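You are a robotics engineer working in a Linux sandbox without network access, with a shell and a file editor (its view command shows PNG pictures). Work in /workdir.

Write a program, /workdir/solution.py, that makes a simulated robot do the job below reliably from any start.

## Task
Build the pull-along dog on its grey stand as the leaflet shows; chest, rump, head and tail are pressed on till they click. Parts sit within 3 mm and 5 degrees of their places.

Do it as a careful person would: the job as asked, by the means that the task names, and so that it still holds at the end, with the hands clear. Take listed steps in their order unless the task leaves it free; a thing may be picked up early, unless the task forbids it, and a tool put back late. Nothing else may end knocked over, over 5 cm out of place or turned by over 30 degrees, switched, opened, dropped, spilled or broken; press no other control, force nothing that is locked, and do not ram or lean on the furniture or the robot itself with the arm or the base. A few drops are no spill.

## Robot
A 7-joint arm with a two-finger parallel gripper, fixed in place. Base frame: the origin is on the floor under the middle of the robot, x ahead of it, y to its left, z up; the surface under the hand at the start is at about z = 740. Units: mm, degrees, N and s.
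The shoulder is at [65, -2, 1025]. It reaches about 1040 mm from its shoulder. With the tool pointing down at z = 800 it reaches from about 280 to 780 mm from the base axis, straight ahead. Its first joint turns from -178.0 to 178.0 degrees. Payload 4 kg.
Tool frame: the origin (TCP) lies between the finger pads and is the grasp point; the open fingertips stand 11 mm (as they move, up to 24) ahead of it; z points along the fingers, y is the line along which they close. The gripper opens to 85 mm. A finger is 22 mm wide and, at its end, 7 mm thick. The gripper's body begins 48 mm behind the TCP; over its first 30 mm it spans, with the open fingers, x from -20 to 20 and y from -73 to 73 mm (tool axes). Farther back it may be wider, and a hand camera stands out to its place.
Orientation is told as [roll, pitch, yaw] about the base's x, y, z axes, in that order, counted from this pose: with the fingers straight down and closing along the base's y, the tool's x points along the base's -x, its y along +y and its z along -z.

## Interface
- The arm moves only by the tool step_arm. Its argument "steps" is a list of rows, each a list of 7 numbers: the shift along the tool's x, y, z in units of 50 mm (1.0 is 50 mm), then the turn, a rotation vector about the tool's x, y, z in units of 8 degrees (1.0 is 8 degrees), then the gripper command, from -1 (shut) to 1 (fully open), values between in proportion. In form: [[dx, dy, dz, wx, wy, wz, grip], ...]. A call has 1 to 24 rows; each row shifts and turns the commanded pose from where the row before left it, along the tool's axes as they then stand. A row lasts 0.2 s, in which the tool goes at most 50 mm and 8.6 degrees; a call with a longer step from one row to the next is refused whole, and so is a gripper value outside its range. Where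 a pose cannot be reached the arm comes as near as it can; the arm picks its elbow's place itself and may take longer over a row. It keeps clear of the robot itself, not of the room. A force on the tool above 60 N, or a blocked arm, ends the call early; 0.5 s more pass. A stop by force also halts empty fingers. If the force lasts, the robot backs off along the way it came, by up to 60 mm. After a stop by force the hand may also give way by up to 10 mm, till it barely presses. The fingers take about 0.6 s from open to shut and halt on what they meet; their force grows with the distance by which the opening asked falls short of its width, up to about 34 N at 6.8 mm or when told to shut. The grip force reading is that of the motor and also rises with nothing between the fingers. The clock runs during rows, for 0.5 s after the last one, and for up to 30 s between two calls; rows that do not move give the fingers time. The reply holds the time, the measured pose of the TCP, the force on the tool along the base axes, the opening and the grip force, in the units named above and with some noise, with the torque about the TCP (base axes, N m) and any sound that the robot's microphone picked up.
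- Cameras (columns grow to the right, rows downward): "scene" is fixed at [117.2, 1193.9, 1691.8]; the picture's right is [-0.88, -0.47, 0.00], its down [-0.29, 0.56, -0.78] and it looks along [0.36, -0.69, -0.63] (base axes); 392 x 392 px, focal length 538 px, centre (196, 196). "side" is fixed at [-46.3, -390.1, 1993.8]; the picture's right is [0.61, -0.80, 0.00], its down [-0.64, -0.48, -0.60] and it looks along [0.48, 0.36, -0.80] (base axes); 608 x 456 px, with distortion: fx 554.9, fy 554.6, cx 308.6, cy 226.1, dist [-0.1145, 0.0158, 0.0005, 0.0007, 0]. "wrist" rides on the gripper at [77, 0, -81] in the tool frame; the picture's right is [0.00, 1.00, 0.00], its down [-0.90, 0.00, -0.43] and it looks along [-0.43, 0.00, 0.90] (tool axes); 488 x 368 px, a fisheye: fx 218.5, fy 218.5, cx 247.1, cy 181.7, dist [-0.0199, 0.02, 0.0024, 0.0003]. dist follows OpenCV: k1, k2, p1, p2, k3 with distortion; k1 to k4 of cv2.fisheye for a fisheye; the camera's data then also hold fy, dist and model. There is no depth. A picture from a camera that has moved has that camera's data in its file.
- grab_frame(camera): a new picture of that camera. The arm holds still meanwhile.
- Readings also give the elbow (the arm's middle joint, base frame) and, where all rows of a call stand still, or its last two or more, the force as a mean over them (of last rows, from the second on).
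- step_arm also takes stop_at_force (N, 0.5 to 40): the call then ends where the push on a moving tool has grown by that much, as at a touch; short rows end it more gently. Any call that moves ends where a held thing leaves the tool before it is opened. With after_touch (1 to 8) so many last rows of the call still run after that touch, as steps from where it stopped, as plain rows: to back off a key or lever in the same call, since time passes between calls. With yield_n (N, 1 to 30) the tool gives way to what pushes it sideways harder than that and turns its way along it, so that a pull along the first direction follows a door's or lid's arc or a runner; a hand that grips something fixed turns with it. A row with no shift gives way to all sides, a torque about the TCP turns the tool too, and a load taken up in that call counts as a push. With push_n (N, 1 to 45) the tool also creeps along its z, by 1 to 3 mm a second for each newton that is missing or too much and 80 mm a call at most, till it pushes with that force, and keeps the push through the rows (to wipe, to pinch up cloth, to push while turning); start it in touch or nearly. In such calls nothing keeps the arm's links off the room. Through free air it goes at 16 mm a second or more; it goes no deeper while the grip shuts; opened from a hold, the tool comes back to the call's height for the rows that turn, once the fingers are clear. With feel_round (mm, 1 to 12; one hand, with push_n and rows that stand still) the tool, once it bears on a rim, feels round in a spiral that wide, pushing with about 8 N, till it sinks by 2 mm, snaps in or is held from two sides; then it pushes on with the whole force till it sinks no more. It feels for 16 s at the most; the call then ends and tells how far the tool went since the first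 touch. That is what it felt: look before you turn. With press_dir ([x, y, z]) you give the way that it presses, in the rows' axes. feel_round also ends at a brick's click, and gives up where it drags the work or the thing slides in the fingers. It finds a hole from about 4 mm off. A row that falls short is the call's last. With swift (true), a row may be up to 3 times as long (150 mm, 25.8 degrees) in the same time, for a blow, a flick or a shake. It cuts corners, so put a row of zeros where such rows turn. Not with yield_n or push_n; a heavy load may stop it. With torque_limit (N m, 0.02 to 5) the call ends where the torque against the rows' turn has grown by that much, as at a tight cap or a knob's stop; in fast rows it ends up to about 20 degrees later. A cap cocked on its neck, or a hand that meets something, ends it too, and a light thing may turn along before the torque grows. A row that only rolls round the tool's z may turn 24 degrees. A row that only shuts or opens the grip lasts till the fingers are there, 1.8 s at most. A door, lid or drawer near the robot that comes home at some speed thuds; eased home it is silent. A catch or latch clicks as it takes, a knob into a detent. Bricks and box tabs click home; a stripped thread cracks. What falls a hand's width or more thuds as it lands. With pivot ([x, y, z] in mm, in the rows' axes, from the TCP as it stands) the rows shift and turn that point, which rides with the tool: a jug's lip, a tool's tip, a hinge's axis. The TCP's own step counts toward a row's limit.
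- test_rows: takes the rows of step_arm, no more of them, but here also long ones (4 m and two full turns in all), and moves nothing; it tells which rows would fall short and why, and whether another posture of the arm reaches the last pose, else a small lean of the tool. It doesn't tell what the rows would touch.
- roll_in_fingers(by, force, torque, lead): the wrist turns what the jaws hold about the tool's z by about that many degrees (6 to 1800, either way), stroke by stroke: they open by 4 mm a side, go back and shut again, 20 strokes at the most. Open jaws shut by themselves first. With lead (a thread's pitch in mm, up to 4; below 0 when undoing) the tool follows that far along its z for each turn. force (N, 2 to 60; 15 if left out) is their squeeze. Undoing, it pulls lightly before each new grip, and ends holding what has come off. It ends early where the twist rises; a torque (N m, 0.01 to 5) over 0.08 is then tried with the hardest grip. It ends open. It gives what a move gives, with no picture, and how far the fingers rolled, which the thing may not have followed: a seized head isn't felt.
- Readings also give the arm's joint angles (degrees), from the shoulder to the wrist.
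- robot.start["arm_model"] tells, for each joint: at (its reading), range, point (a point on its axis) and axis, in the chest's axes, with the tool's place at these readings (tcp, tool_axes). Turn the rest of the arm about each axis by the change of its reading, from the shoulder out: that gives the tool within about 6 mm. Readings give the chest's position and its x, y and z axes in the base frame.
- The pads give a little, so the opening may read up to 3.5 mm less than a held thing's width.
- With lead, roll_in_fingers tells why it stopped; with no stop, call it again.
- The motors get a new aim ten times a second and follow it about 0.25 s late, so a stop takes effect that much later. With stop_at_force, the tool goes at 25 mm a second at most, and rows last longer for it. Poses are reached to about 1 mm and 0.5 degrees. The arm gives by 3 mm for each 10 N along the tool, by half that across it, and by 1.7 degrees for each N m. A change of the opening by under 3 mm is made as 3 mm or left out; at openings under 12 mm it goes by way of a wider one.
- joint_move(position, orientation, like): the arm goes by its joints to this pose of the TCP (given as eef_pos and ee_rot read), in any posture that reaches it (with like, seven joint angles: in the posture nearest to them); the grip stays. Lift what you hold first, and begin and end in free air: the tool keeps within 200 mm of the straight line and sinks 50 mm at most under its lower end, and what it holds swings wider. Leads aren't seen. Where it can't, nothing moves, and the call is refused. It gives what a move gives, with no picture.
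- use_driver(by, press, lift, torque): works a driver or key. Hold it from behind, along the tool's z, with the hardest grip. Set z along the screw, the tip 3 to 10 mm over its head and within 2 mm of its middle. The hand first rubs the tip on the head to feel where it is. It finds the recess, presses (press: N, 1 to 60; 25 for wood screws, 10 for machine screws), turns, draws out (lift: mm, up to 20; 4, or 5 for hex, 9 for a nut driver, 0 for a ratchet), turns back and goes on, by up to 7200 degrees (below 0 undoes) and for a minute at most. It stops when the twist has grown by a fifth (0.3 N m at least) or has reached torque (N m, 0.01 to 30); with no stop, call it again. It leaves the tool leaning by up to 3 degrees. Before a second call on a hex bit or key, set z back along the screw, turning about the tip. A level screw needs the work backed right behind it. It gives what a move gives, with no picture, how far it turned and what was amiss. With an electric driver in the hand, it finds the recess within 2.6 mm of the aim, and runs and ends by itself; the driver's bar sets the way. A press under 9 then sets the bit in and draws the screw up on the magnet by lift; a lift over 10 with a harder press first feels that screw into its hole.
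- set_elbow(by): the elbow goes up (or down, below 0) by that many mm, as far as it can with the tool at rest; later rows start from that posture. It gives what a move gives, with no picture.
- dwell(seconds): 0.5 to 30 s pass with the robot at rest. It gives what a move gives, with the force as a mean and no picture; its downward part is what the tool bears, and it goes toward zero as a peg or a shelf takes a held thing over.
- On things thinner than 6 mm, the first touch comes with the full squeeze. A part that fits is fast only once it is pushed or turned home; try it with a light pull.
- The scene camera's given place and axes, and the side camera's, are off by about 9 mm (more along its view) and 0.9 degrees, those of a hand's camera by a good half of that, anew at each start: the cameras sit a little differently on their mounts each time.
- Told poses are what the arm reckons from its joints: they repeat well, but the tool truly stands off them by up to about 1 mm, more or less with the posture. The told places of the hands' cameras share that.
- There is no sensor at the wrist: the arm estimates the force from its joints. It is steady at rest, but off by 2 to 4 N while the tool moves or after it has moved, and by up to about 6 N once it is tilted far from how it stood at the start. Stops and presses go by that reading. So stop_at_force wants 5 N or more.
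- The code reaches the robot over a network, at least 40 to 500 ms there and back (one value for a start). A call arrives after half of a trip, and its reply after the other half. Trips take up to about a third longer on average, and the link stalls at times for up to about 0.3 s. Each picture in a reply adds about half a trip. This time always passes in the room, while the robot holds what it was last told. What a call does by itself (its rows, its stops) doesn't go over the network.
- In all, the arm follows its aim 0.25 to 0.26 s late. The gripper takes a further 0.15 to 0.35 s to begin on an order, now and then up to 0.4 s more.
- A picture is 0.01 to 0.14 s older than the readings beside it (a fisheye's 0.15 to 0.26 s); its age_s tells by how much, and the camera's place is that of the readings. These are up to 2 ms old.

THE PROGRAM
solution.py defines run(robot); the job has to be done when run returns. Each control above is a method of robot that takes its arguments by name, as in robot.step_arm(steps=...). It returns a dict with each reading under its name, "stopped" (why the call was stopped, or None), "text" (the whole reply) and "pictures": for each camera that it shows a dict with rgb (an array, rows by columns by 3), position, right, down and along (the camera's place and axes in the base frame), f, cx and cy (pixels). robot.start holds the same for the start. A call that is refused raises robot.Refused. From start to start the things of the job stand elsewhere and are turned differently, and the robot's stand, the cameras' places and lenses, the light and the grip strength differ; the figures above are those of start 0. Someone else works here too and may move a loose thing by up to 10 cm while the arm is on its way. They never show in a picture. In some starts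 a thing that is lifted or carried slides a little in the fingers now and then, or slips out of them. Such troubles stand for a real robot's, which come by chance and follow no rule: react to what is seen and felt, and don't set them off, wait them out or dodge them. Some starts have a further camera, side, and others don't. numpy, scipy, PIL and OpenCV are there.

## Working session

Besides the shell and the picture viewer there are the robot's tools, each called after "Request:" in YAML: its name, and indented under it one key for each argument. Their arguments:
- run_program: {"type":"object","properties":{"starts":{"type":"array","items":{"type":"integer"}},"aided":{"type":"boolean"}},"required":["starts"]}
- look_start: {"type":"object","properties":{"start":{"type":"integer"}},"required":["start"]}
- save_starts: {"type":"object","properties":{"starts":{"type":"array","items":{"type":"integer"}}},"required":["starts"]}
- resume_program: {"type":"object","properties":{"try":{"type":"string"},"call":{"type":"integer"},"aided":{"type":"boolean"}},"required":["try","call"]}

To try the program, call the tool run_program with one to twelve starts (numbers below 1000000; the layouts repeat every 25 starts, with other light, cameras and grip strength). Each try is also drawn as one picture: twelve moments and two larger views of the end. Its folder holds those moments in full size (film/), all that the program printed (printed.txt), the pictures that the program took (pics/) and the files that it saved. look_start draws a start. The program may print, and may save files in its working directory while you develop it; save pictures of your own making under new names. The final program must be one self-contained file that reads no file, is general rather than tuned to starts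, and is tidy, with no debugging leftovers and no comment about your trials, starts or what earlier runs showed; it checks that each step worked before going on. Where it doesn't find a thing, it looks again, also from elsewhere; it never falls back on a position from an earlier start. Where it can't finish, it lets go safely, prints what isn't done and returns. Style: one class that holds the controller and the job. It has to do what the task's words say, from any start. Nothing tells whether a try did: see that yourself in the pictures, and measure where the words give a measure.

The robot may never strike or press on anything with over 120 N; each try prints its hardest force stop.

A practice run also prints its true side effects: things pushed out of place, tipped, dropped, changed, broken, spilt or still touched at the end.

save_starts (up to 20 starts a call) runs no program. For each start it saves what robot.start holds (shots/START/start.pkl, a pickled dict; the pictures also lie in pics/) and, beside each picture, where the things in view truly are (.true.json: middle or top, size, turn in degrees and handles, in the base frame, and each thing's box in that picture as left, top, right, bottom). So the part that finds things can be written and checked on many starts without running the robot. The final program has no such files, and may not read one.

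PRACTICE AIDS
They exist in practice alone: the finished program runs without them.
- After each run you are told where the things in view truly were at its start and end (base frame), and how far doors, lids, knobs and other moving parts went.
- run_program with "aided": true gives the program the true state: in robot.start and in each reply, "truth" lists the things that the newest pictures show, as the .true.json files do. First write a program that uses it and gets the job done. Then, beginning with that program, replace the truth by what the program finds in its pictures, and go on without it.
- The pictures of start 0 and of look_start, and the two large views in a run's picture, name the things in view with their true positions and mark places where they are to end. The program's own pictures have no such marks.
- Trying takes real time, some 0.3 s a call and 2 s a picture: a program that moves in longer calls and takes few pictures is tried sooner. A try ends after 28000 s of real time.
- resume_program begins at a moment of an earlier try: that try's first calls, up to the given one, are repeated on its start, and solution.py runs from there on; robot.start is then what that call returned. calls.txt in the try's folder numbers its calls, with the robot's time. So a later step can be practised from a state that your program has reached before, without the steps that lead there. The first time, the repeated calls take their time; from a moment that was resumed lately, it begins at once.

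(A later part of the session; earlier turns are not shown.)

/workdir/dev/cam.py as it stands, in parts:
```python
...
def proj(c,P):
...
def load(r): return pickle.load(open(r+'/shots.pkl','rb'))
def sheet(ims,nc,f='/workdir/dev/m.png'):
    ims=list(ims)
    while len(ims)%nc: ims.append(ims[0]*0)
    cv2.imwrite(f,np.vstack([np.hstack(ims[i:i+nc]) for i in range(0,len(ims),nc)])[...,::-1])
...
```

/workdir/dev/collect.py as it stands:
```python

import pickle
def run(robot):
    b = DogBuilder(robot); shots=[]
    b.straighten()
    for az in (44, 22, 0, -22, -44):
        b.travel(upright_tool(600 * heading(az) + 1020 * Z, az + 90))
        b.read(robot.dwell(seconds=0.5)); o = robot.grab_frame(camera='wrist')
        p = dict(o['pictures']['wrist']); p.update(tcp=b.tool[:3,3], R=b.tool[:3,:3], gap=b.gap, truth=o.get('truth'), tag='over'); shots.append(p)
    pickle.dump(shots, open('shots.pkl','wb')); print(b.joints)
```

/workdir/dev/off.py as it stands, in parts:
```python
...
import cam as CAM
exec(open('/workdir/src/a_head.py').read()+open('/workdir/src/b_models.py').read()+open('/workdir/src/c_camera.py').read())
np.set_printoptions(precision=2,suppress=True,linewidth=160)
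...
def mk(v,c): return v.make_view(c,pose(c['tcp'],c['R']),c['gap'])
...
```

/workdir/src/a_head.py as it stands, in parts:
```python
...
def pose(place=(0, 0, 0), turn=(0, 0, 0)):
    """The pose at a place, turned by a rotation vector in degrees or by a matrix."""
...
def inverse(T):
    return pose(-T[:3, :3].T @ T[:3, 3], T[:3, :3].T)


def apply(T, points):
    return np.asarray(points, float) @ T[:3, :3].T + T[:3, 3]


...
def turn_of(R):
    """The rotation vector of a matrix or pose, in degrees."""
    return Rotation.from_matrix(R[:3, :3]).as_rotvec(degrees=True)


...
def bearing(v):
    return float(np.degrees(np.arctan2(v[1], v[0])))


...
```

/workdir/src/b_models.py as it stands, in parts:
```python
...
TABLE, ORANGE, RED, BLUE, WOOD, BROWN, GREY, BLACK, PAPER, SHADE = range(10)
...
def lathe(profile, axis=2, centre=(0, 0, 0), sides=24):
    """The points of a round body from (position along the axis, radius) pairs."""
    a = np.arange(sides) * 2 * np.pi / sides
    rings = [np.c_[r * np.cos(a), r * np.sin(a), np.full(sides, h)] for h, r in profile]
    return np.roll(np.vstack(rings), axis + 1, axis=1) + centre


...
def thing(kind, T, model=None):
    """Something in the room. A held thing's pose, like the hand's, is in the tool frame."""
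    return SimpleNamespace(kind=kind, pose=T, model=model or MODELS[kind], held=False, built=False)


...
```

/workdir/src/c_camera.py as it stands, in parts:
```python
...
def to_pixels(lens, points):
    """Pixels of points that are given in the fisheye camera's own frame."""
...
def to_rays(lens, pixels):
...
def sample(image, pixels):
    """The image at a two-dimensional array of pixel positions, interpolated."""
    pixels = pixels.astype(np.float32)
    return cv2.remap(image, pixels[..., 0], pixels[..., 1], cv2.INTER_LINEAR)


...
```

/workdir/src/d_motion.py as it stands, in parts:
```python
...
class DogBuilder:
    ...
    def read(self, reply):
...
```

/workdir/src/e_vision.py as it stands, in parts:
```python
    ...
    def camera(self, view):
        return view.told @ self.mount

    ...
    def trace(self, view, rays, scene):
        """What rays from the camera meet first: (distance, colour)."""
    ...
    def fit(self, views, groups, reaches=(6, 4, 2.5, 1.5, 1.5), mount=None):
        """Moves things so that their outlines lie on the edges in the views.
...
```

Request:
run_program:
  starts: [112,113,114,115,116,117,118,119,120,121,122,123]
  aided: true

```text
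start 112: the program ran to its end; ended at 47 s after 25 calls; force stops 0; side effects: none; picture: runs/011_start112/film.png
truly, at the start (base frame, mm): toy chassis middle [604.0, 393.0, 755.0], turned -176.0 degrees; pair of toy wheels middle [654.0, 252.0, 762.0], turned -93.0 degrees; pair of toy wheels middle [749.0, 303.0, 762.0], turned -88.0 degrees; toy collar middle [704.0, 472.0, 745.0], turned 21.0 degrees; toy ear middle [643.0, -411.0, 746.0], turned -166.0 degrees; toy ear middle [788.0, -365.0, 746.0], turned -94.0 degrees; toy dog chest middle [467.0, -64.0, 760.0], turned -2.0 degrees; spotted toy rump middle [654.0, -105.0, 762.0], turned 90.0 degrees; toy dog head middle [513.0, 81.0, 761.0], turned -93.0 degrees; toy tail middle [687.0, -292.0, 811.0], turned -103.0 degrees
truly, at the end (base frame, mm): toy chassis middle [604.0, 393.0, 755.0], turned -176.0 degrees; pair of toy wheels middle [654.0, 252.0, 762.0], turned -93.0 degrees; pair of toy wheels middle [749.0, 303.0, 762.0], turned -88.0 degrees; toy collar middle [704.0, 472.0, 745.0], turned 21.0 degrees; toy ear middle [643.0, -411.0, 746.0], turned -166.0 degrees; toy ear middle [788.0, -365.0, 746.0], turned -94.0 degrees; toy dog chest middle [467.0, -64.0, 760.0], turned -2.0 degrees; spotted toy rump middle [654.0, -105.0, 762.0], turned 90.0 degrees; toy dog head middle [513.0, 81.0, 761.0], turned -93.0 degrees; toy tail middle [687.0, -292.0, 811.0], turned -103.0 degrees; peg block middle [697.0, -243.0, 765.0], turned -103.0 degrees
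[-40.1  36.   16.6  61.2  -9.5  84.  -79.1]

start 113: the program ran to its end; ended at 37 s after 25 calls; force stops 0; side effects: none; picture: runs/011_start113/film.png
truly, at the start (base frame, mm): toy chassis middle [401.0, 219.0, 755.0], turned 173.0 degrees; pair of toy wheels middle [599.0, 318.0, 762.0], turned -114.0 degrees; pair of toy wheels middle [556.0, 436.0, 762.0], turned -60.0 degrees; toy collar middle [415.0, 289.0, 745.0], turned 7.0 degrees; toy ear middle [506.0, -286.0, 746.0], turned 136.0 degrees; toy ear middle [475.0, -126.0, 746.0], turned -113.0 degrees; toy dog chest middle [498.0, 91.0, 760.0], turned 121.0 degrees; spotted toy rump middle [377.0, -227.0, 762.0], turned -179.0 degrees; toy dog head middle [651.0, -14.0, 761.0], turned -59.0 degrees; toy tail middle [793.0, -249.0, 811.0], turned -84.0 degrees
truly, at the end (base frame, mm): toy chassis middle [401.0, 219.0, 755.0], turned 173.0 degrees; pair of toy wheels middle [599.0, 318.0, 762.0], turned -114.0 degrees; pair of toy wheels middle [556.0, 436.0, 762.0], turned -60.0 degrees; toy collar middle [415.0, 289.0, 745.0], turned 7.0 degrees; toy ear middle [506.0, -286.0, 746.0], turned 136.0 degrees; toy ear middle [475.0, -126.0, 746.0], turned -113.0 degrees; toy dog chest middle [498.0, 91.0, 760.0], turned 121.0 degrees; spotted toy rump middle [377.0, -227.0, 762.0], turned -179.0 degrees; toy dog head middle [651.0, -14.0, 761.0], turned -59.0 degrees; toy tail middle [793.0, -249.0, 811.0], turned -84.0 degrees
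[-39.9  35.8  16.8  61.8  -9.5  83.4 -79.4]

start 114: the program ran to its end; ended at 41 s after 25 calls; force stops 0; side effects: none; picture: runs/011_start114/film.png
truly, at the start (base frame, mm): toy chassis middle [439.0, 150.0, 755.0], turned 89.0 degrees; pair of toy wheels middle [722.0, 222.0, 762.0], turned -92.0 degrees; pair of toy wheels middle [567.0, 189.0, 762.0], turned -80.0 degrees; toy collar middle [743.0, 320.0, 745.0], turned -130.0 degrees; toy ear middle [740.0, -262.0, 746.0], turned 174.0 degrees; toy ear middle [553.0, 8.0, 747.0], turned 154.0 degrees; toy dog chest middle [768.0, -453.0, 760.0], turned 82.0 degrees; spotted toy rump middle [447.0, -219.0, 762.0], turned -169.0 degrees; toy dog head middle [581.0, -135.0, 761.0], turned 168.0 degrees; toy tail middle [570.0, -425.0, 811.0], turned -99.0 degrees
truly, at the end (base frame, mm): toy chassis middle [439.0, 150.0, 755.0], turned 89.0 degrees; pair of toy wheels middle [722.0, 222.0, 762.0], turned -92.0 degrees; pair of toy wheels middle [567.0, 189.0, 762.0], turned -80.0 degrees; toy collar middle [743.0, 320.0, 745.0], turned -130.0 degrees; toy ear middle [740.0, -262.0, 746.0], turned 174.0 degrees; toy ear middle [553.0, 8.0, 747.0], turned 154.0 degrees; toy dog chest middle [768.0, -453.0, 760.0], turned 82.0 degrees; spotted toy rump middle [447.0, -219.0, 762.0], turned -169.0 degrees; toy dog head middle [581.0, -135.0, 761.0], turned 168.0 degrees; toy tail middle [570.0, -425.0, 811.0], turned -99.0 degrees; peg block middle [578.0, -376.0, 765.0], turned -99.0 degrees
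[-44.5  35.6   8.   61.2  -4.7  83.5 -82.3]

start 115: the program ran to its end; ended at 37 s after 22 calls; force stops 0; side effects: none; picture: runs/011_start115/film.png
truly, at the start (base frame, mm): toy chassis middle [552.0, 455.0, 755.0], turned 91.0 degrees; pair of toy wheels middle [711.0, 158.0, 762.0], turned -98.0 degrees; pair of toy wheels middle [642.0, 245.0, 762.0], turned -119.0 degrees; toy collar middle [542.0, 242.0, 745.0], turned -105.0 degrees; toy ear middle [681.0, 23.0, 767.0], turned 27.0 degrees; toy ear middle [756.0, -156.0, 746.0], turned -23.0 degrees; toy dog chest middle [394.0, -226.0, 760.0], turned -146.0 degrees; spotted toy rump middle [699.0, -387.0, 762.0], turned 107.0 degrees; toy dog head middle [626.0, -163.0, 761.0], turned -6.0 degrees; toy tail middle [790.0, -367.0, 811.0], turned -84.0 degrees
truly, at the end (base frame, mm): toy chassis middle [552.0, 455.0, 755.0], turned 91.0 degrees; pair of toy wheels middle [711.0, 158.0, 762.0], turned -98.0 degrees; pair of toy wheels middle [642.0, 245.0, 762.0], turned -119.0 degrees; toy collar middle [542.0, 242.0, 745.0], turned -105.0 degrees; toy ear middle [681.0, 23.0, 767.0], turned 27.0 degrees; toy ear middle [756.0, -156.0, 746.0], turned -23.0 degrees; toy dog chest middle [394.0, -226.0, 760.0], turned -146.0 degrees; spotted toy rump middle [699.0, -387.0, 762.0], turned 107.0 degrees; toy dog head middle [626.0, -163.0, 761.0], turned -6.0 degrees; toy tail middle [790.0, -367.0, 811.0], turned -84.0 degrees; peg block middle [785.0, -318.0, 765.0], turned -84.0 degrees
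[-43.3  35.7  10.3  61.3  -5.9  83.4 -81.4]

start 116: the program ran to its end; ended at 29 s after 22 calls; force stops 0; side effects: none; picture: runs/011_start116/film.png
truly, at the start (base frame, mm): toy chassis middle [403.0, 407.0, 755.0], turned -63.0 degrees; pair of toy wheels middle [607.0, 326.0, 762.0], turned -89.0 degrees; pair of toy wheels middle [664.0, 468.0, 762.0], turned -78.0 degrees; toy collar middle [723.0, 282.0, 745.0], turned 159.0 degrees; toy ear middle [601.0, -196.0, 746.0], turned 139.0 degrees; toy ear middle [540.0, -114.0, 746.0], turned -11.0 degrees; toy dog chest middle [545.0, 32.0, 760.0], turned 147.0 degrees; spotted toy rump middle [511.0, 189.0, 762.0], turned 75.0 degrees; toy dog head middle [743.0, 28.0, 761.0], turned 28.0 degrees; toy tail middle [751.0, -184.0, 811.0], turned -106.0 degrees; peg block middle [764.0, -136.0, 765.0], turned -106.0 degrees
truly, at the end (base frame, mm): toy chassis middle [403.0, 407.0, 755.0], turned -63.0 degrees; pair of toy wheels middle [607.0, 326.0, 762.0], turned -89.0 degrees; pair of toy wheels middle [664.0, 468.0, 762.0], turned -78.0 degrees; toy collar middle [723.0, 282.0, 745.0], turned 159.0 degrees; toy ear middle [601.0, -196.0, 746.0], turned 139.0 degrees; toy ear middle [540.0, -114.0, 746.0], turned -11.0 degrees; toy dog chest middle [545.0, 32.0, 760.0], turned 147.0 degrees; spotted toy rump middle [511.0, 189.0, 762.0], turned 75.0 degrees; toy dog head middle [743.0, 28.0, 761.0], turned 28.0 degrees; toy tail middle [751.0, -184.0, 811.0], turned -106.0 degrees
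[-45.6  35.5   5.4  61.4  -2.9  82.9 -83.9]

start 117: the program ran to its end; ended at 36 s after 23 calls; force stops 0; side effects: none; picture: runs/011_start117/film.png
truly, at the start (base frame, mm): toy chassis middle [487.0, 219.0, 755.0], turned 173.0 degrees; pair of toy wheels middle [726.0, 137.0, 762.0], turned -77.0 degrees; pair of toy wheels middle [590.0, 363.0, 762.0], turned -97.0 degrees; toy collar middle [563.0, 452.0, 745.0], turned -129.0 degrees; toy ear middle [453.0, -38.0, 746.0], turned -164.0 degrees; toy ear middle [650.0, -173.0, 746.0], turned -105.0 degrees; toy dog chest middle [486.0, -184.0, 760.0], turned 131.0 degrees; spotted toy rump middle [490.0, -313.0, 762.0], turned -28.0 degrees; toy dog head middle [466.0, 85.0, 761.0], turned -2.0 degrees; toy tail middle [693.0, -388.0, 811.0], turned -115.0 degrees
truly, at the end (base frame, mm): toy chassis middle [487.0, 219.0, 755.0], turned 173.0 degrees; pair of toy wheels middle [726.0, 137.0, 762.0], turned -77.0 degrees; pair of toy wheels middle [590.0, 363.0, 762.0], turned -97.0 degrees; toy collar middle [563.0, 452.0, 745.0], turned -129.0 degrees; toy ear middle [453.0, -38.0, 746.0], turned -164.0 degrees; toy ear middle [650.0, -173.0, 746.0], turned -105.0 degrees; toy dog chest middle [486.0, -184.0, 760.0], turned 131.0 degrees; spotted toy rump middle [490.0, -313.0, 762.0], turned -28.0 degrees; toy dog head middle [466.0, 85.0, 761.0], turned -2.0 degrees; toy tail middle [693.0, -388.0, 811.0], turned -115.0 degrees; peg block middle [714.0, -342.0, 765.0], turned -115.0 degrees
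[-26.3  40.7  48.4  61.8 -29.2  88.7 -66.6]

start 118: the program ran to its end; ended at 37 s after 22 calls; force stops 0; side effects: none; picture: runs/011_start118/film.png
truly, at the start (base frame, mm): toy chassis middle [453.0, 376.0, 755.0], turned 50.0 degrees; pair of toy wheels middle [673.0, 251.0, 762.0], turned -97.0 degrees; pair of toy wheels middle [616.0, 330.0, 762.0], turned -76.0 degrees; toy collar middle [755.0, 548.0, 745.0], turned 156.0 degrees; toy ear middle [726.0, -315.0, 746.0], turned 131.0 degrees; toy ear middle [667.0, 26.0, 746.0], turned -82.0 degrees; toy dog chest middle [546.0, 209.0, 760.0], turned 53.0 degrees; spotted toy rump middle [506.0, -106.0, 762.0], turned 169.0 degrees; toy dog head middle [729.0, 14.0, 761.0], turned -82.0 degrees; toy tail middle [559.0, -340.0, 811.0], turned -77.0 degrees; peg block middle [548.0, -291.0, 765.0], turned -77.0 degrees
truly, at the end (base frame, mm): toy chassis middle [453.0, 376.0, 755.0], turned 50.0 degrees; pair of toy wheels middle [673.0, 251.0, 762.0], turned -97.0 degrees; pair of toy wheels middle [616.0, 330.0, 762.0], turned -76.0 degrees; toy collar middle [755.0, 548.0, 745.0], turned 156.0 degrees; toy ear middle [726.0, -315.0, 746.0], turned 131.0 degrees; toy ear middle [667.0, 26.0, 746.0], turned -82.0 degrees; toy dog chest middle [546.0, 209.0, 760.0], turned 53.0 degrees; spotted toy rump middle [506.0, -106.0, 762.0], turned 169.0 degrees; toy dog head middle [729.0, 14.0, 761.0], turned -82.0 degrees; toy tail middle [559.0, -340.0, 811.0], turned -77.0 degrees; peg block middle [548.0, -291.0, 765.0], turned -77.0 degrees
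[-42.4  35.7  12.1  61.2  -7.   83.6 -80.8]

start 119: the program ran to its end; ended at 37 s after 23 calls; force stops 0; side effects: none; picture: runs/011_start119/film.png
truly, at the start (base frame, mm): toy chassis middle [454.0, -102.0, 755.0], turned 72.0 degrees; pair of toy wheels middle [701.0, -112.0, 762.0], turned -63.0 degrees; pair of toy wheels middle [718.0, 94.0, 762.0], turned -59.0 degrees; toy collar middle [636.0, 224.0, 745.0], turned 47.0 degrees; toy ear middle [626.0, -506.0, 746.0], turned -71.0 degrees; toy ear middle [584.0, -263.0, 768.0], turned -82.0 degrees; toy dog chest middle [525.0, -473.0, 760.0], turned 173.0 degrees; spotted toy rump middle [480.0, -330.0, 762.0], turned -39.0 degrees; toy dog head middle [728.0, -260.0, 761.0], turned -36.0 degrees; toy tail middle [759.0, -506.0, 811.0], turned -93.0 degrees
truly, at the end (base frame, mm): toy chassis middle [454.0, -102.0, 755.0], turned 72.0 degrees; pair of toy wheels middle [701.0, -112.0, 762.0], turned -63.0 degrees; pair of toy wheels middle [718.0, 94.0, 762.0], turned -59.0 degrees; toy collar middle [636.0, 224.0, 745.0], turned 47.0 degrees; toy ear middle [626.0, -506.0, 746.0], turned -71.0 degrees; toy ear middle [584.0, -263.0, 768.0], turned -82.0 degrees; toy dog chest middle [525.0, -473.0, 760.0], turned 173.0 degrees; spotted toy rump middle [480.0, -330.0, 762.0], turned -39.0 degrees; toy dog head middle [728.0, -260.0, 761.0], turned -36.0 degrees; toy tail middle [759.0, -506.0, 811.0], turned -93.0 degrees; peg block middle [762.0, -456.0, 765.0], turned -93.0 degrees
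[-47.6  35.7   1.7  61.   -1.1  83.2 -84.8]

start 120: the program ran to its end; ended at 30 s after 23 calls; force stops 0; side effects: none; picture: runs/011_start120/film.png
truly, at the start (base frame, mm): toy chassis middle [426.0, 272.0, 755.0], turned 133.0 degrees; pair of toy wheels middle [672.0, 195.0, 762.0], turned -104.0 degrees; pair of toy wheels middle [574.0, 364.0, 762.0], turned -57.0 degrees; toy collar middle [735.0, 98.0, 745.0], turned 31.0 degrees; toy ear middle [730.0, -440.0, 746.0], turned -154.0 degrees; toy ear middle [674.0, -60.0, 746.0], turned 162.0 degrees; toy dog chest middle [731.0, -209.0, 760.0], turned -116.0 degrees; spotted toy rump middle [601.0, -132.0, 762.0], turned -6.0 degrees; toy dog head middle [489.0, 24.0, 761.0], turned 17.0 degrees; toy tail middle [569.0, -389.0, 811.0], turned -103.0 degrees; peg block middle [580.0, -340.0, 765.0], turned -103.0 degrees
truly, at the end (base frame, mm): toy chassis middle [426.0, 272.0, 755.0], turned 133.0 degrees; pair of toy wheels middle [672.0, 195.0, 762.0], turned -104.0 degrees; pair of toy wheels middle [574.0, 364.0, 762.0], turned -57.0 degrees; toy collar middle [735.0, 98.0, 745.0], turned 31.0 degrees; toy ear middle [730.0, -440.0, 746.0], turned -154.0 degrees; toy ear middle [674.0, -60.0, 746.0], turned 162.0 degrees; toy dog chest middle [731.0, -209.0, 760.0], turned -116.0 degrees; spotted toy rump middle [601.0, -132.0, 762.0], turned -6.0 degrees; toy dog head middle [489.0, 24.0, 761.0], turned 17.0 degrees; toy tail middle [569.0, -389.0, 811.0], turned -103.0 degrees; peg block middle [580.0, -340.0, 765.0], turned -103.0 degrees
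[-48.2  35.9   0.   60.6   0.2  83.5 -85.8]

start 121: the program ran to its end; ended at 47 s after 25 calls; force stops 0; side effects: none; picture: runs/011_start121/film.png
truly, at the start (base frame, mm): toy chassis middle [370.0, 311.0, 755.0], turned -110.0 degrees; pair of toy wheels middle [571.0, 389.0, 762.0], turned -53.0 degrees; pair of toy wheels middle [671.0, 405.0, 762.0], turned -69.0 degrees; toy collar middle [799.0, 368.0, 745.0], turned -25.0 degrees; toy ear middle [759.0, -201.0, 746.0], turned 158.0 degrees; toy ear middle [714.0, -105.0, 746.0], turned 94.0 degrees; toy dog chest middle [466.0, -213.0, 760.0], turned -61.0 degrees; spotted toy rump middle [715.0, 30.0, 762.0], turned -43.0 degrees; toy dog head middle [693.0, 200.0, 761.0], turned -57.0 degrees; toy tail middle [648.0, -235.0, 811.0], turned -55.0 degrees
truly, at the end (base frame, mm): toy chassis middle [370.0, 311.0, 755.0], turned -110.0 degrees; pair of toy wheels middle [571.0, 389.0, 762.0], turned -53.0 degrees; pair of toy wheels middle [671.0, 405.0, 762.0], turned -69.0 degrees; toy collar middle [799.0, 368.0, 745.0], turned -25.0 degrees; toy ear middle [759.0, -201.0, 746.0], turned 158.0 degrees; toy ear middle [714.0, -105.0, 746.0], turned 94.0 degrees; toy dog chest middle [466.0, -213.0, 760.0], turned -61.0 degrees; spotted toy rump middle [715.0, 30.0, 762.0], turned -43.0 degrees; toy dog head middle [693.0, 200.0, 761.0], turned -57.0 degrees; toy tail middle [648.0, -235.0, 811.0], turned -55.0 degrees; peg block middle [619.0, -194.0, 765.0], turned -55.0 degrees
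[-44.3  35.7   8.2  61.2  -4.6  83.5 -82.5]

start 122: the program ran to its end; ended at 43 s after 25 calls; force stops 0; side effects: none; picture: runs/011_start122/film.png
truly, at the start (base frame, mm): toy chassis middle [485.0, 108.0, 755.0], turned -155.0 degrees; pair of toy wheels middle [801.0, 106.0, 762.0], turned -93.0 degrees; pair of toy wheels middle [817.0, 207.0, 762.0], turned -99.0 degrees; toy collar middle [698.0, 284.0, 745.0], turned -159.0 degrees; toy ear middle [582.0, -370.0, 746.0], turned 141.0 degrees; toy ear middle [708.0, -130.0, 746.0], turned -95.0 degrees; toy dog chest middle [748.0, -11.0, 760.0], turned -141.0 degrees; spotted toy rump middle [633.0, -256.0, 762.0], turned -21.0 degrees; toy dog head middle [527.0, -69.0, 761.0], turned -9.0 degrees; toy tail middle [699.0, -425.0, 811.0], turned -124.0 degrees
truly, at the end (base frame, mm): toy chassis middle [485.0, 108.0, 755.0], turned -155.0 degrees; pair of toy wheels middle [801.0, 106.0, 762.0], turned -93.0 degrees; pair of toy wheels middle [817.0, 207.0, 762.0], turned -99.0 degrees; toy collar middle [698.0, 284.0, 745.0], turned -159.0 degrees; toy ear middle [582.0, -370.0, 746.0], turned 141.0 degrees; toy ear middle [708.0, -130.0, 746.0], turned -95.0 degrees; toy dog chest middle [748.0, -11.0, 760.0], turned -141.0 degrees; spotted toy rump middle [633.0, -256.0, 762.0], turned -21.0 degrees; toy dog head middle [527.0, -69.0, 761.0], turned -9.0 degrees; toy tail middle [699.0, -425.0, 811.0], turned -124.0 degrees; peg block middle [728.0, -384.0, 765.0], turned -124.0 degrees
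[-44.5  35.5   7.7  61.3  -4.4  83.2 -82.7]

start 123: the program ran to its end; ended at 38 s after 23 calls; force stops 0; side effects: none; picture: runs/011_start123/film.png
truly, at the start (base frame, mm): toy chassis middle [393.0, 302.0, 755.0], turned -108.0 degrees; pair of toy wheels middle [638.0, 249.0, 762.0], turned -90.0 degrees; pair of toy wheels middle [669.0, 330.0, 762.0], turned -118.0 degrees; toy collar middle [723.0, 168.0, 745.0], turned 135.0 degrees; toy ear middle [665.0, -150.0, 746.0], turned -72.0 degrees; toy ear middle [510.0, -200.0, 746.0], turned -130.0 degrees; toy dog chest middle [729.0, -12.0, 760.0], turned -136.0 degrees; spotted toy rump middle [585.0, -320.0, 762.0], turned -85.0 degrees; toy dog head middle [536.0, -81.0, 761.0], turned -151.0 degrees; toy tail middle [716.0, -352.0, 811.0], turned -99.0 degrees
truly, at the end (base frame, mm): toy chassis middle [393.0, 302.0, 755.0], turned -108.0 degrees; pair of toy wheels middle [638.0, 249.0, 762.0], turned -90.0 degrees; pair of toy wheels middle [669.0, 330.0, 762.0], turned -118.0 degrees; toy collar middle [723.0, 168.0, 745.0], turned 135.0 degrees; toy ear middle [665.0, -150.0, 746.0], turned -72.0 degrees; toy ear middle [510.0, -200.0, 746.0], turned -130.0 degrees; toy dog chest middle [729.0, -12.0, 760.0], turned -136.0 degrees; spotted toy rump middle [585.0, -320.0, 762.0], turned -85.0 degrees; toy dog head middle [536.0, -81.0, 761.0], turned -151.0 degrees; toy tail middle [716.0, -352.0, 811.0], turned -99.0 degrees; peg block middle [724.0, -303.0, 765.0], turned -99.0 degrees
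[-26.5  40.2  47.3  62.4 -28.4  87.9 -67. ]
```

```bash
cd /workdir && cat > dev/t5.py <<'E'
exec(open('/workdir/dev/off.py').read())
ims=[]
for n in (100,114,119):
    S=load(f'/workdir/runs/0{10 if n<112 else 11}_start{n}')
    ims+=[S[i]['rgb'] for i in (0,1,2,4)]
sheet(ims,4)
E
python dev/t5.py
```

```text
(no output)
```

View /workdir/dev/m.png

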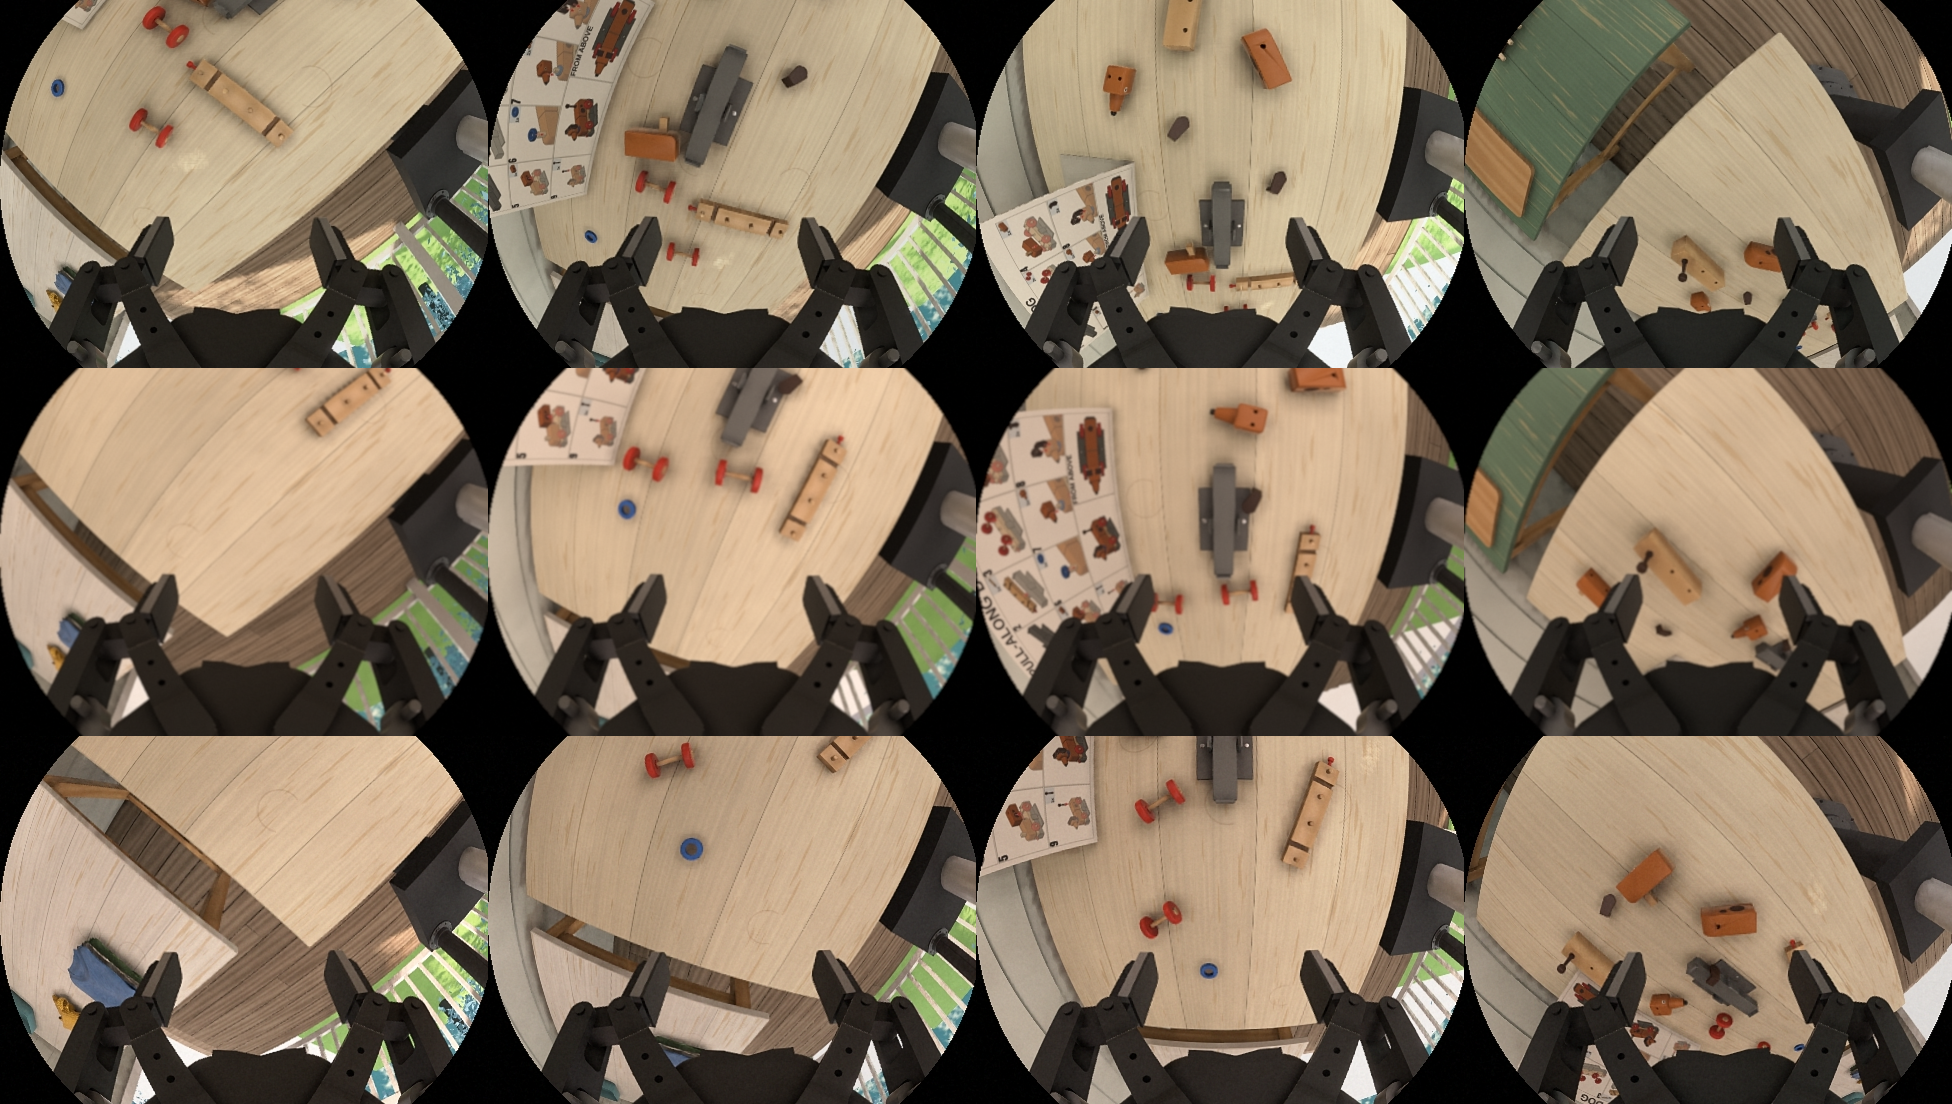

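```bash
cd /workdir && python - <<'E'
s=open('dev/off.py').read()
s=s.replace("open('/workdir/src/b_models.py').read()+","open('/workdir/src/b_models.py').read()+open('/workdir/src/b_parts.py').read()+")
s+='''
def over(n): return load(f'/workdir/runs/0{10 if n<112 else 11}_start{n}')
def truths(S):
    T={}
    for c in S:
        for t in c['truth']: T[t['name'],tuple(np.round(np.array(t['centre'])/1))]=t
    out=[]
    for t in T.values():
        if not any(o['name']==t['name'] and np.linalg.norm(np.subtract(o['centre'],t['centre']))<5 for o in out): out.append(t)
    return out
'''
open('dev/off.py','w').write(s)
E
cat > dev/t5.py <<'E'
exec(open('/workdir/dev/off.py').read())
ims=[]
xs,ys=np.arange(1200,100,-5.),np.arange(1000,-1000,-5.)
P=np.stack(np.broadcast_arrays(xs[:,None],ys[None],740.),-1)
for n in range(100,124):
    S=over(n);acc=np.zeros(P.shape);best=np.full(P.shape[:2],-9.)
    for c in S:
        px=CAM.proj(c,P).astype(np.float32);im=cv2.remap(c['rgb'],px[...,0],px[...,1],cv2.INTER_LINEAR)
        w=-np.linalg.norm(P-c['position'],axis=-1)/1000-5*((px[...,1]<2)|(px[...,1]>215)|(np.linalg.norm(px-(247,182),axis=-1)>232))
        acc[w>best]=im[w>best];best=np.maximum(w,best)
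    im=acc.astype(np.uint8)
    for x in (300,900): im[int((1200-x)/5),::4]=(0,0,255)
    for y in (-600,0,600): im[::4,int((1000-y)/5)]=(0,0,255)
    cv2.putText(im,str(n),(3,15),0,.5,(255,255,0),1);ims.append(im)
sheet(ims,4)
E
python dev/t5.py
```

```text
(no output)
```

View /workdir/dev/m.png

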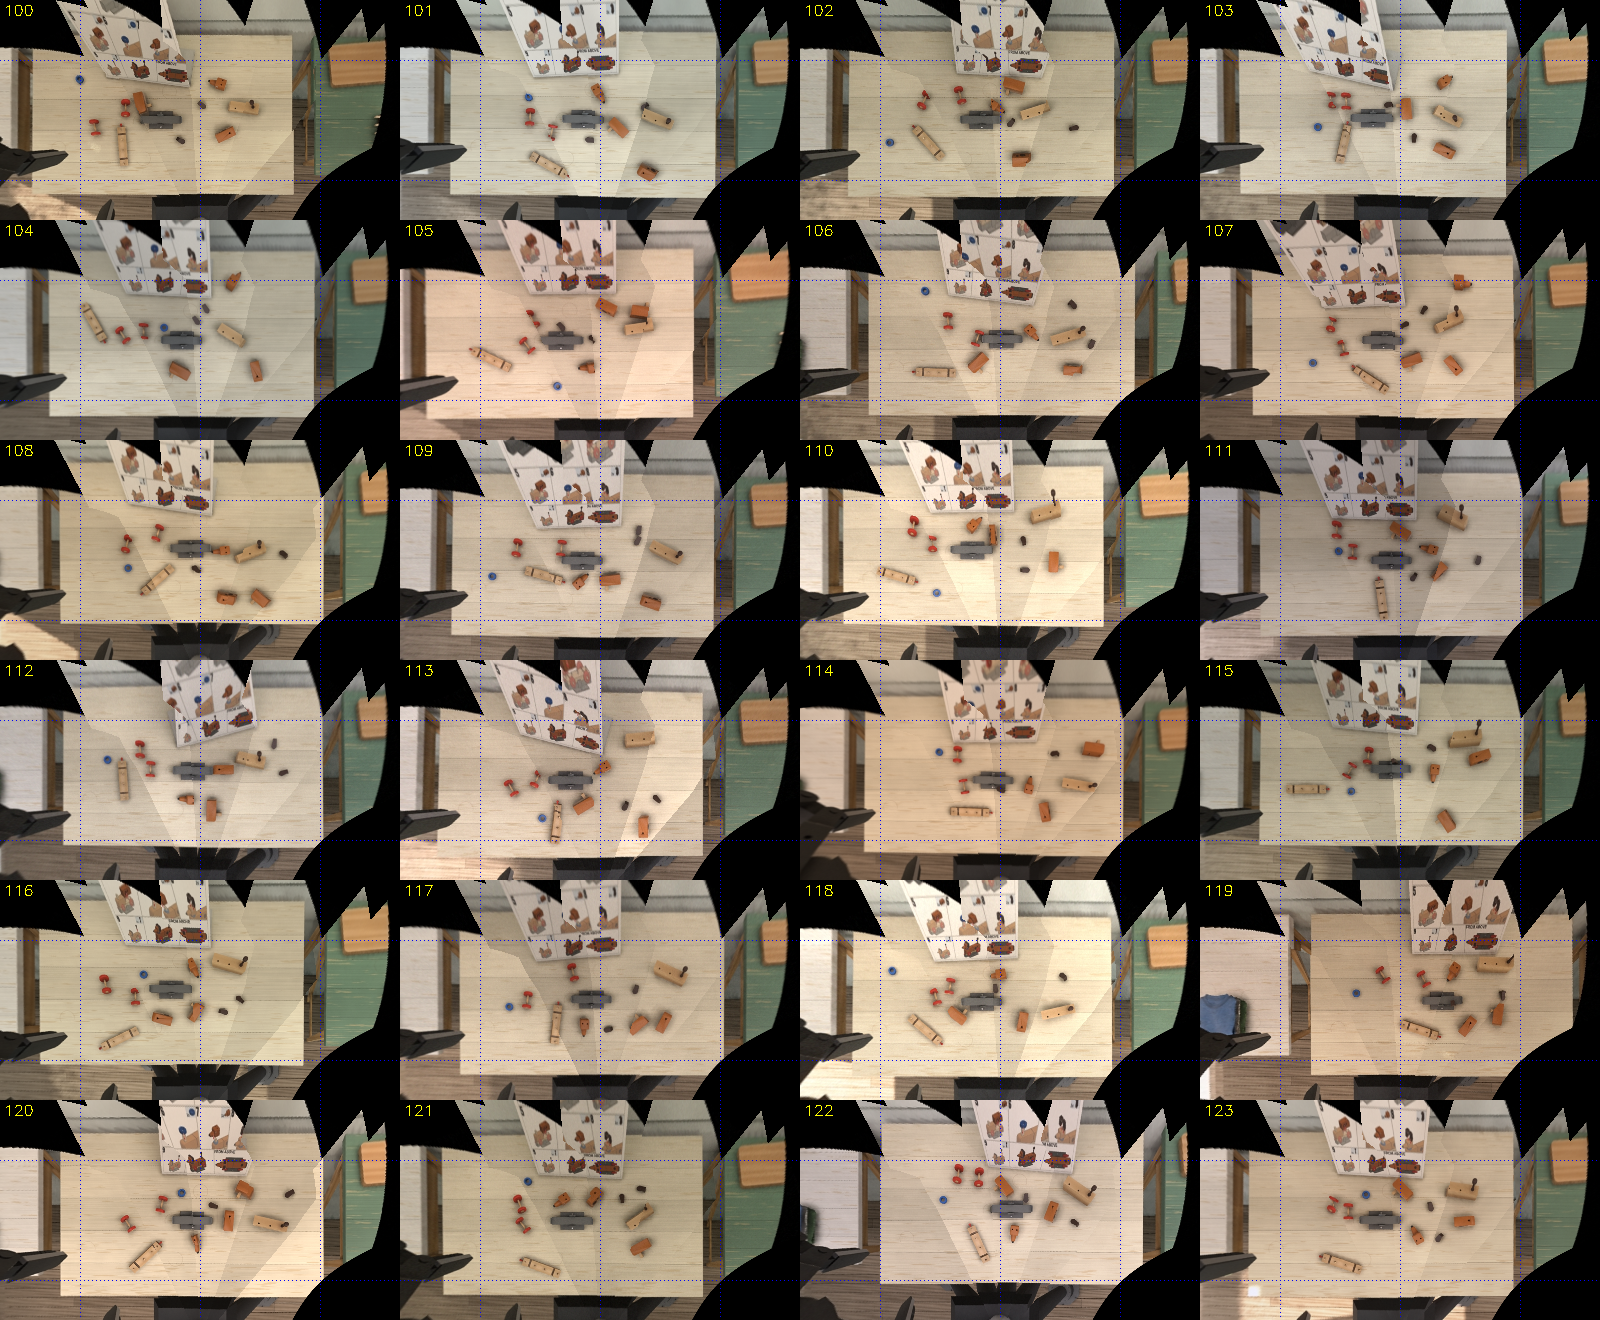

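```bash
cd /workdir && cat > dev/stats.py <<'E'
exec(open('/workdir/dev/off.py').read())
from scipy import ndimage
data={};cal={}
xs,ys=np.arange(520,720,4.),np.arange(-350,300,4.)
P=np.stack(np.broadcast_arrays(xs[:,None],ys[None],765.),-1)
for n in range(100,124):
    S=over(n);v=V();v.mount=pose((0,0,0));T=truths(S)
    v.all=[x for x in map(truth_pose,T) if x]
    W=[mk(v,c) for c in S]
    m=np.mean([sample(w.shares[GREY],to_pixels(w.lens,apply(inverse(v.camera(w)),P))) for w in W[1:4]],0)
    m=ndimage.uniform_filter(m,(9,49));i,j=np.unravel_index(m.argmax(),m.shape)
    st=thing('stand',pose((xs[i],ys[j],740),90*Z));v.all.append(st)
    q=v.fit(W[1:4],[([st],np.array([20,20,.1,.1,.1,3]))],reaches=(12,8,5,3,2))
    good=[it for it in v.all if it.kind not in('ear','tail')]
    q=v.fit(W,[([it],np.array([1,1,.1,.1,.1,1])*(5 if it is st else .5)) for it in good],reaches=(5,3,2,1.5),mount=np.array([3,3,4,.5,.5,.5]))
    lf=[t for t in T if 'leaf' in t['name']]
    print(n,st.pose[:3,3],round(bearing(st.pose[:3,0]),1),np.round(q[-1],2),v.mount[:3,3],turn_of(v.mount),[(t['centre'],t['yaw']) for t in lf])
    cal[n]=(v.mount,st.pose)
pickle.dump(cal,open('/workdir/dev/cal.pkl','wb'))
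E
time python dev/stats.py; python - <<'E'
import json
d=json.load(open('/workdir/shots/0/pics/000_scene.true.json'))
print([ (t) for t in (d if isinstance(d,list) else d['things']) if 'toy' not in t['name']])
E
```

```text
100 [600.17 194.91 740.44] 90.0 0.83 [  4.02   1.81 -10.63] [-0.11 -0.02 -0.19] [([889.0, 249.0, 873.0], -97.0)]
101 [600.39  94.76 740.26] 89.9 0.88 [2.32 6.44 8.99] [-0.18  0.09 -0.2 ] [([910.0, 135.0, 873.0], -87.0)]
102 [600.35  94.96 739.9 ] 90.0 0.87 [ 3.94 -1.27  5.93] [ 0.12 -0.12 -0.37] [([912.0, 3.0, 873.0], -93.0)]
103 [600.1  145.1  739.94] 90.0 0.87 [4.41 4.31 7.84] [-0.59  0.39  0.1 ] [([876.0, 226.0, 873.0], -103.0)]
104 [600.13  94.91 740.22] 89.9 0.85 [-4.16  1.79  3.51] [-0.02  0.49  0.18] [([912.0, 154.0, 873.0], -93.0)]
105 [600.55 195.68 739.75] 89.9 0.79 [-2.98 -5.35 10.73] [0.06 0.   0.44] [([919.0, 130.0, 873.0], -90.0)]
106 [600.23  -5.37 740.47] 90.2 0.87 [ 3.92 -1.58  1.39] [-0.19  0.37 -0.05] [([885.0, 35.0, 873.0], -97.0)]
107 [600.42  94.91 740.41] 89.9 0.86 [0.39 5.16 2.38] [-0.42 -0.63  0.19] [([863.0, 193.0, 873.0], -88.0)]
108 [650.59  45.   740.02] 89.9 0.84 [ 5.64 -0.07 -9.33] [-0.34  0.45  0.12] [([940.0, 134.0, 873.0], -99.0)]
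109 [600.15  94.77 740.48] 90.1 0.85 [-0.5   2.44  1.07] [-0.29 -0.11 -0.74] [([861.0, 117.0, 873.0], -88.0)]
110 [650.84 144.96 740.19] 90.1 0.81 [-0.09  0.33 -5.28] [-0.88 -0.11 -0.47] [([938.0, 147.0, 873.0], -89.0)]
111 [600.61  45.08 739.89] 90.1 0.86 [-1.02  1.51 -2.63] [0.26 0.02 0.25] [([901.0, 125.0, 873.0], -92.0)]
112 [650.6   44.84 739.96] 90.1 0.84 [-0.67  4.07 -2.87] [-0.56 -0.69 -0.31] [([915.0, -54.0, 873.0], -75.0)]
113 [600.33 145.2  739.92] 89.9 0.85 [ 3.7  -1.84  3.4 ] [ 0.64 -0.28 -0.41] [([866.0, 164.0, 873.0], -104.0)]
114 [600.63  45.11 739.88] 89.9 0.76 [  0.52  11.81 -11.7 ] [-0.32 -0.05 -0.49] [([892.0, 38.0, 873.0], -89.0)]
115 [650.9   45.07 739.97] 89.9 0.85 [ 6.5   0.25 -2.22] [ 0.21 -0.26 -0.55] [([937.0, 118.0, 873.0], -95.0)]
116 [650.94 144.88 740.16] 90.0 0.88 [-1.7   1.54 -3.03] [-0.03  0.84  0.06] [([957.0, 156.0, 873.0], -92.0)]
117 [600.53  45.17 739.86] 90.1 0.82 [ 2.33  0.3  -2.9 ] [-0.25  0.34 -0.03] [([901.0, 118.0, 873.0], -85.0)]
118 [600.18  94.7  740.3 ] 89.9 0.79 [-3.92  4.99 -5.03] [ 0.29 -0.48 -0.24] [([908.0, 128.0, 873.0], -88.0)]
119 [ 600.45 -205.32  740.13] 90.1 0.84 [-3.3   3.   -4.11] [-0.42  0.14  0.38] [([928.0, -268.0, 873.0], -90.0)]
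120 [600.56  45.25 740.21] 89.9 0.86 [-1.29  2.84  1.31] [-0.07 -0.13  0.17] [([920.0, -17.0, 873.0], -91.0)]
121 [600.44 145.15 740.08] 89.9 0.85 [-4.55  2.46 -6.59] [-0.54 -0.02  0.2 ] [([918.0, 100.0, 873.0], -93.0)]
122 [650.44 -55.35 740.07] 89.9 0.9 [  4.58   3.78 -11.94] [-0.02  0.41 -0.14] [([943.0, -155.0, 873.0], -95.0)]
123 [600.32  94.76 740.07] 89.9 0.81 [ 4.48 -6.72  3.09] [-0.21 -0.25 -0.42] [([910.0, 91.0, 873.0], -93.0)]
[]
real	0m33.435s
user	0m43.571s
sys	0m0.220s
```

```bash
cd /workdir && cat > dev/t6.py <<'E'
exec(open('/workdir/dev/off.py').read())
cal=pickle.load(open('/workdir/dev/cal.pkl','rb'))
ims=[]
def draw(v,c):
    w=mk(v,c);px=np.stack(np.meshgrid(np.arange(488),np.arange(368)),-1).reshape(-1,2).astype(float)
    rays=to_rays(w.lens,px)@v.camera(w)[:3,:3].T
    hit=np.isfinite(v.trace(w,rays,[w.hand])[0]).reshape(368,488).astype(np.uint8)
    im=cv2.resize((255*np.clip(w.image*.9,0,1)**.6).astype(np.uint8),None,fx=2,fy=2,interpolation=cv2.INTER_CUBIC)
    h=cv2.resize(hit,None,fx=2,fy=2,interpolation=cv2.INTER_NEAREST);im[h>cv2.erode(h,np.ones((3,3)))]=(0,255,0)
    return im[330:]
for n in (100,114):
    v=V();v.all=[];v.mount=cal[n][0];ims.append(draw(v,over(n)[2]))
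S=load('/workdir/runs/007_start9')
print([(c['tag'],c['gap']) for c in S])
v=V();v.all=[];v.mount=np.eye(4)
x=np.load('/workdir/dev/ba9.npy');print(x[:6])
v.mount=pose(x[:3],x[3:6])
for c in S:
    if len(ims)<6 and (40<c['gap']<66 or c['gap']<25 and c['gap']>5): ims.append(draw(v,c))
sheet(ims,2)
E
python dev/t6.py
```

```text
[('g0.5', 64.3), ('g0', 42.5), ('g-0.5', 21.1), ('g-0.75', 10.3), ('g-1', 0.0), ('g0', 42.5), ('g1', 85.2)]
[0.23 0.04 4.36 0.48 0.31 0.34]
```

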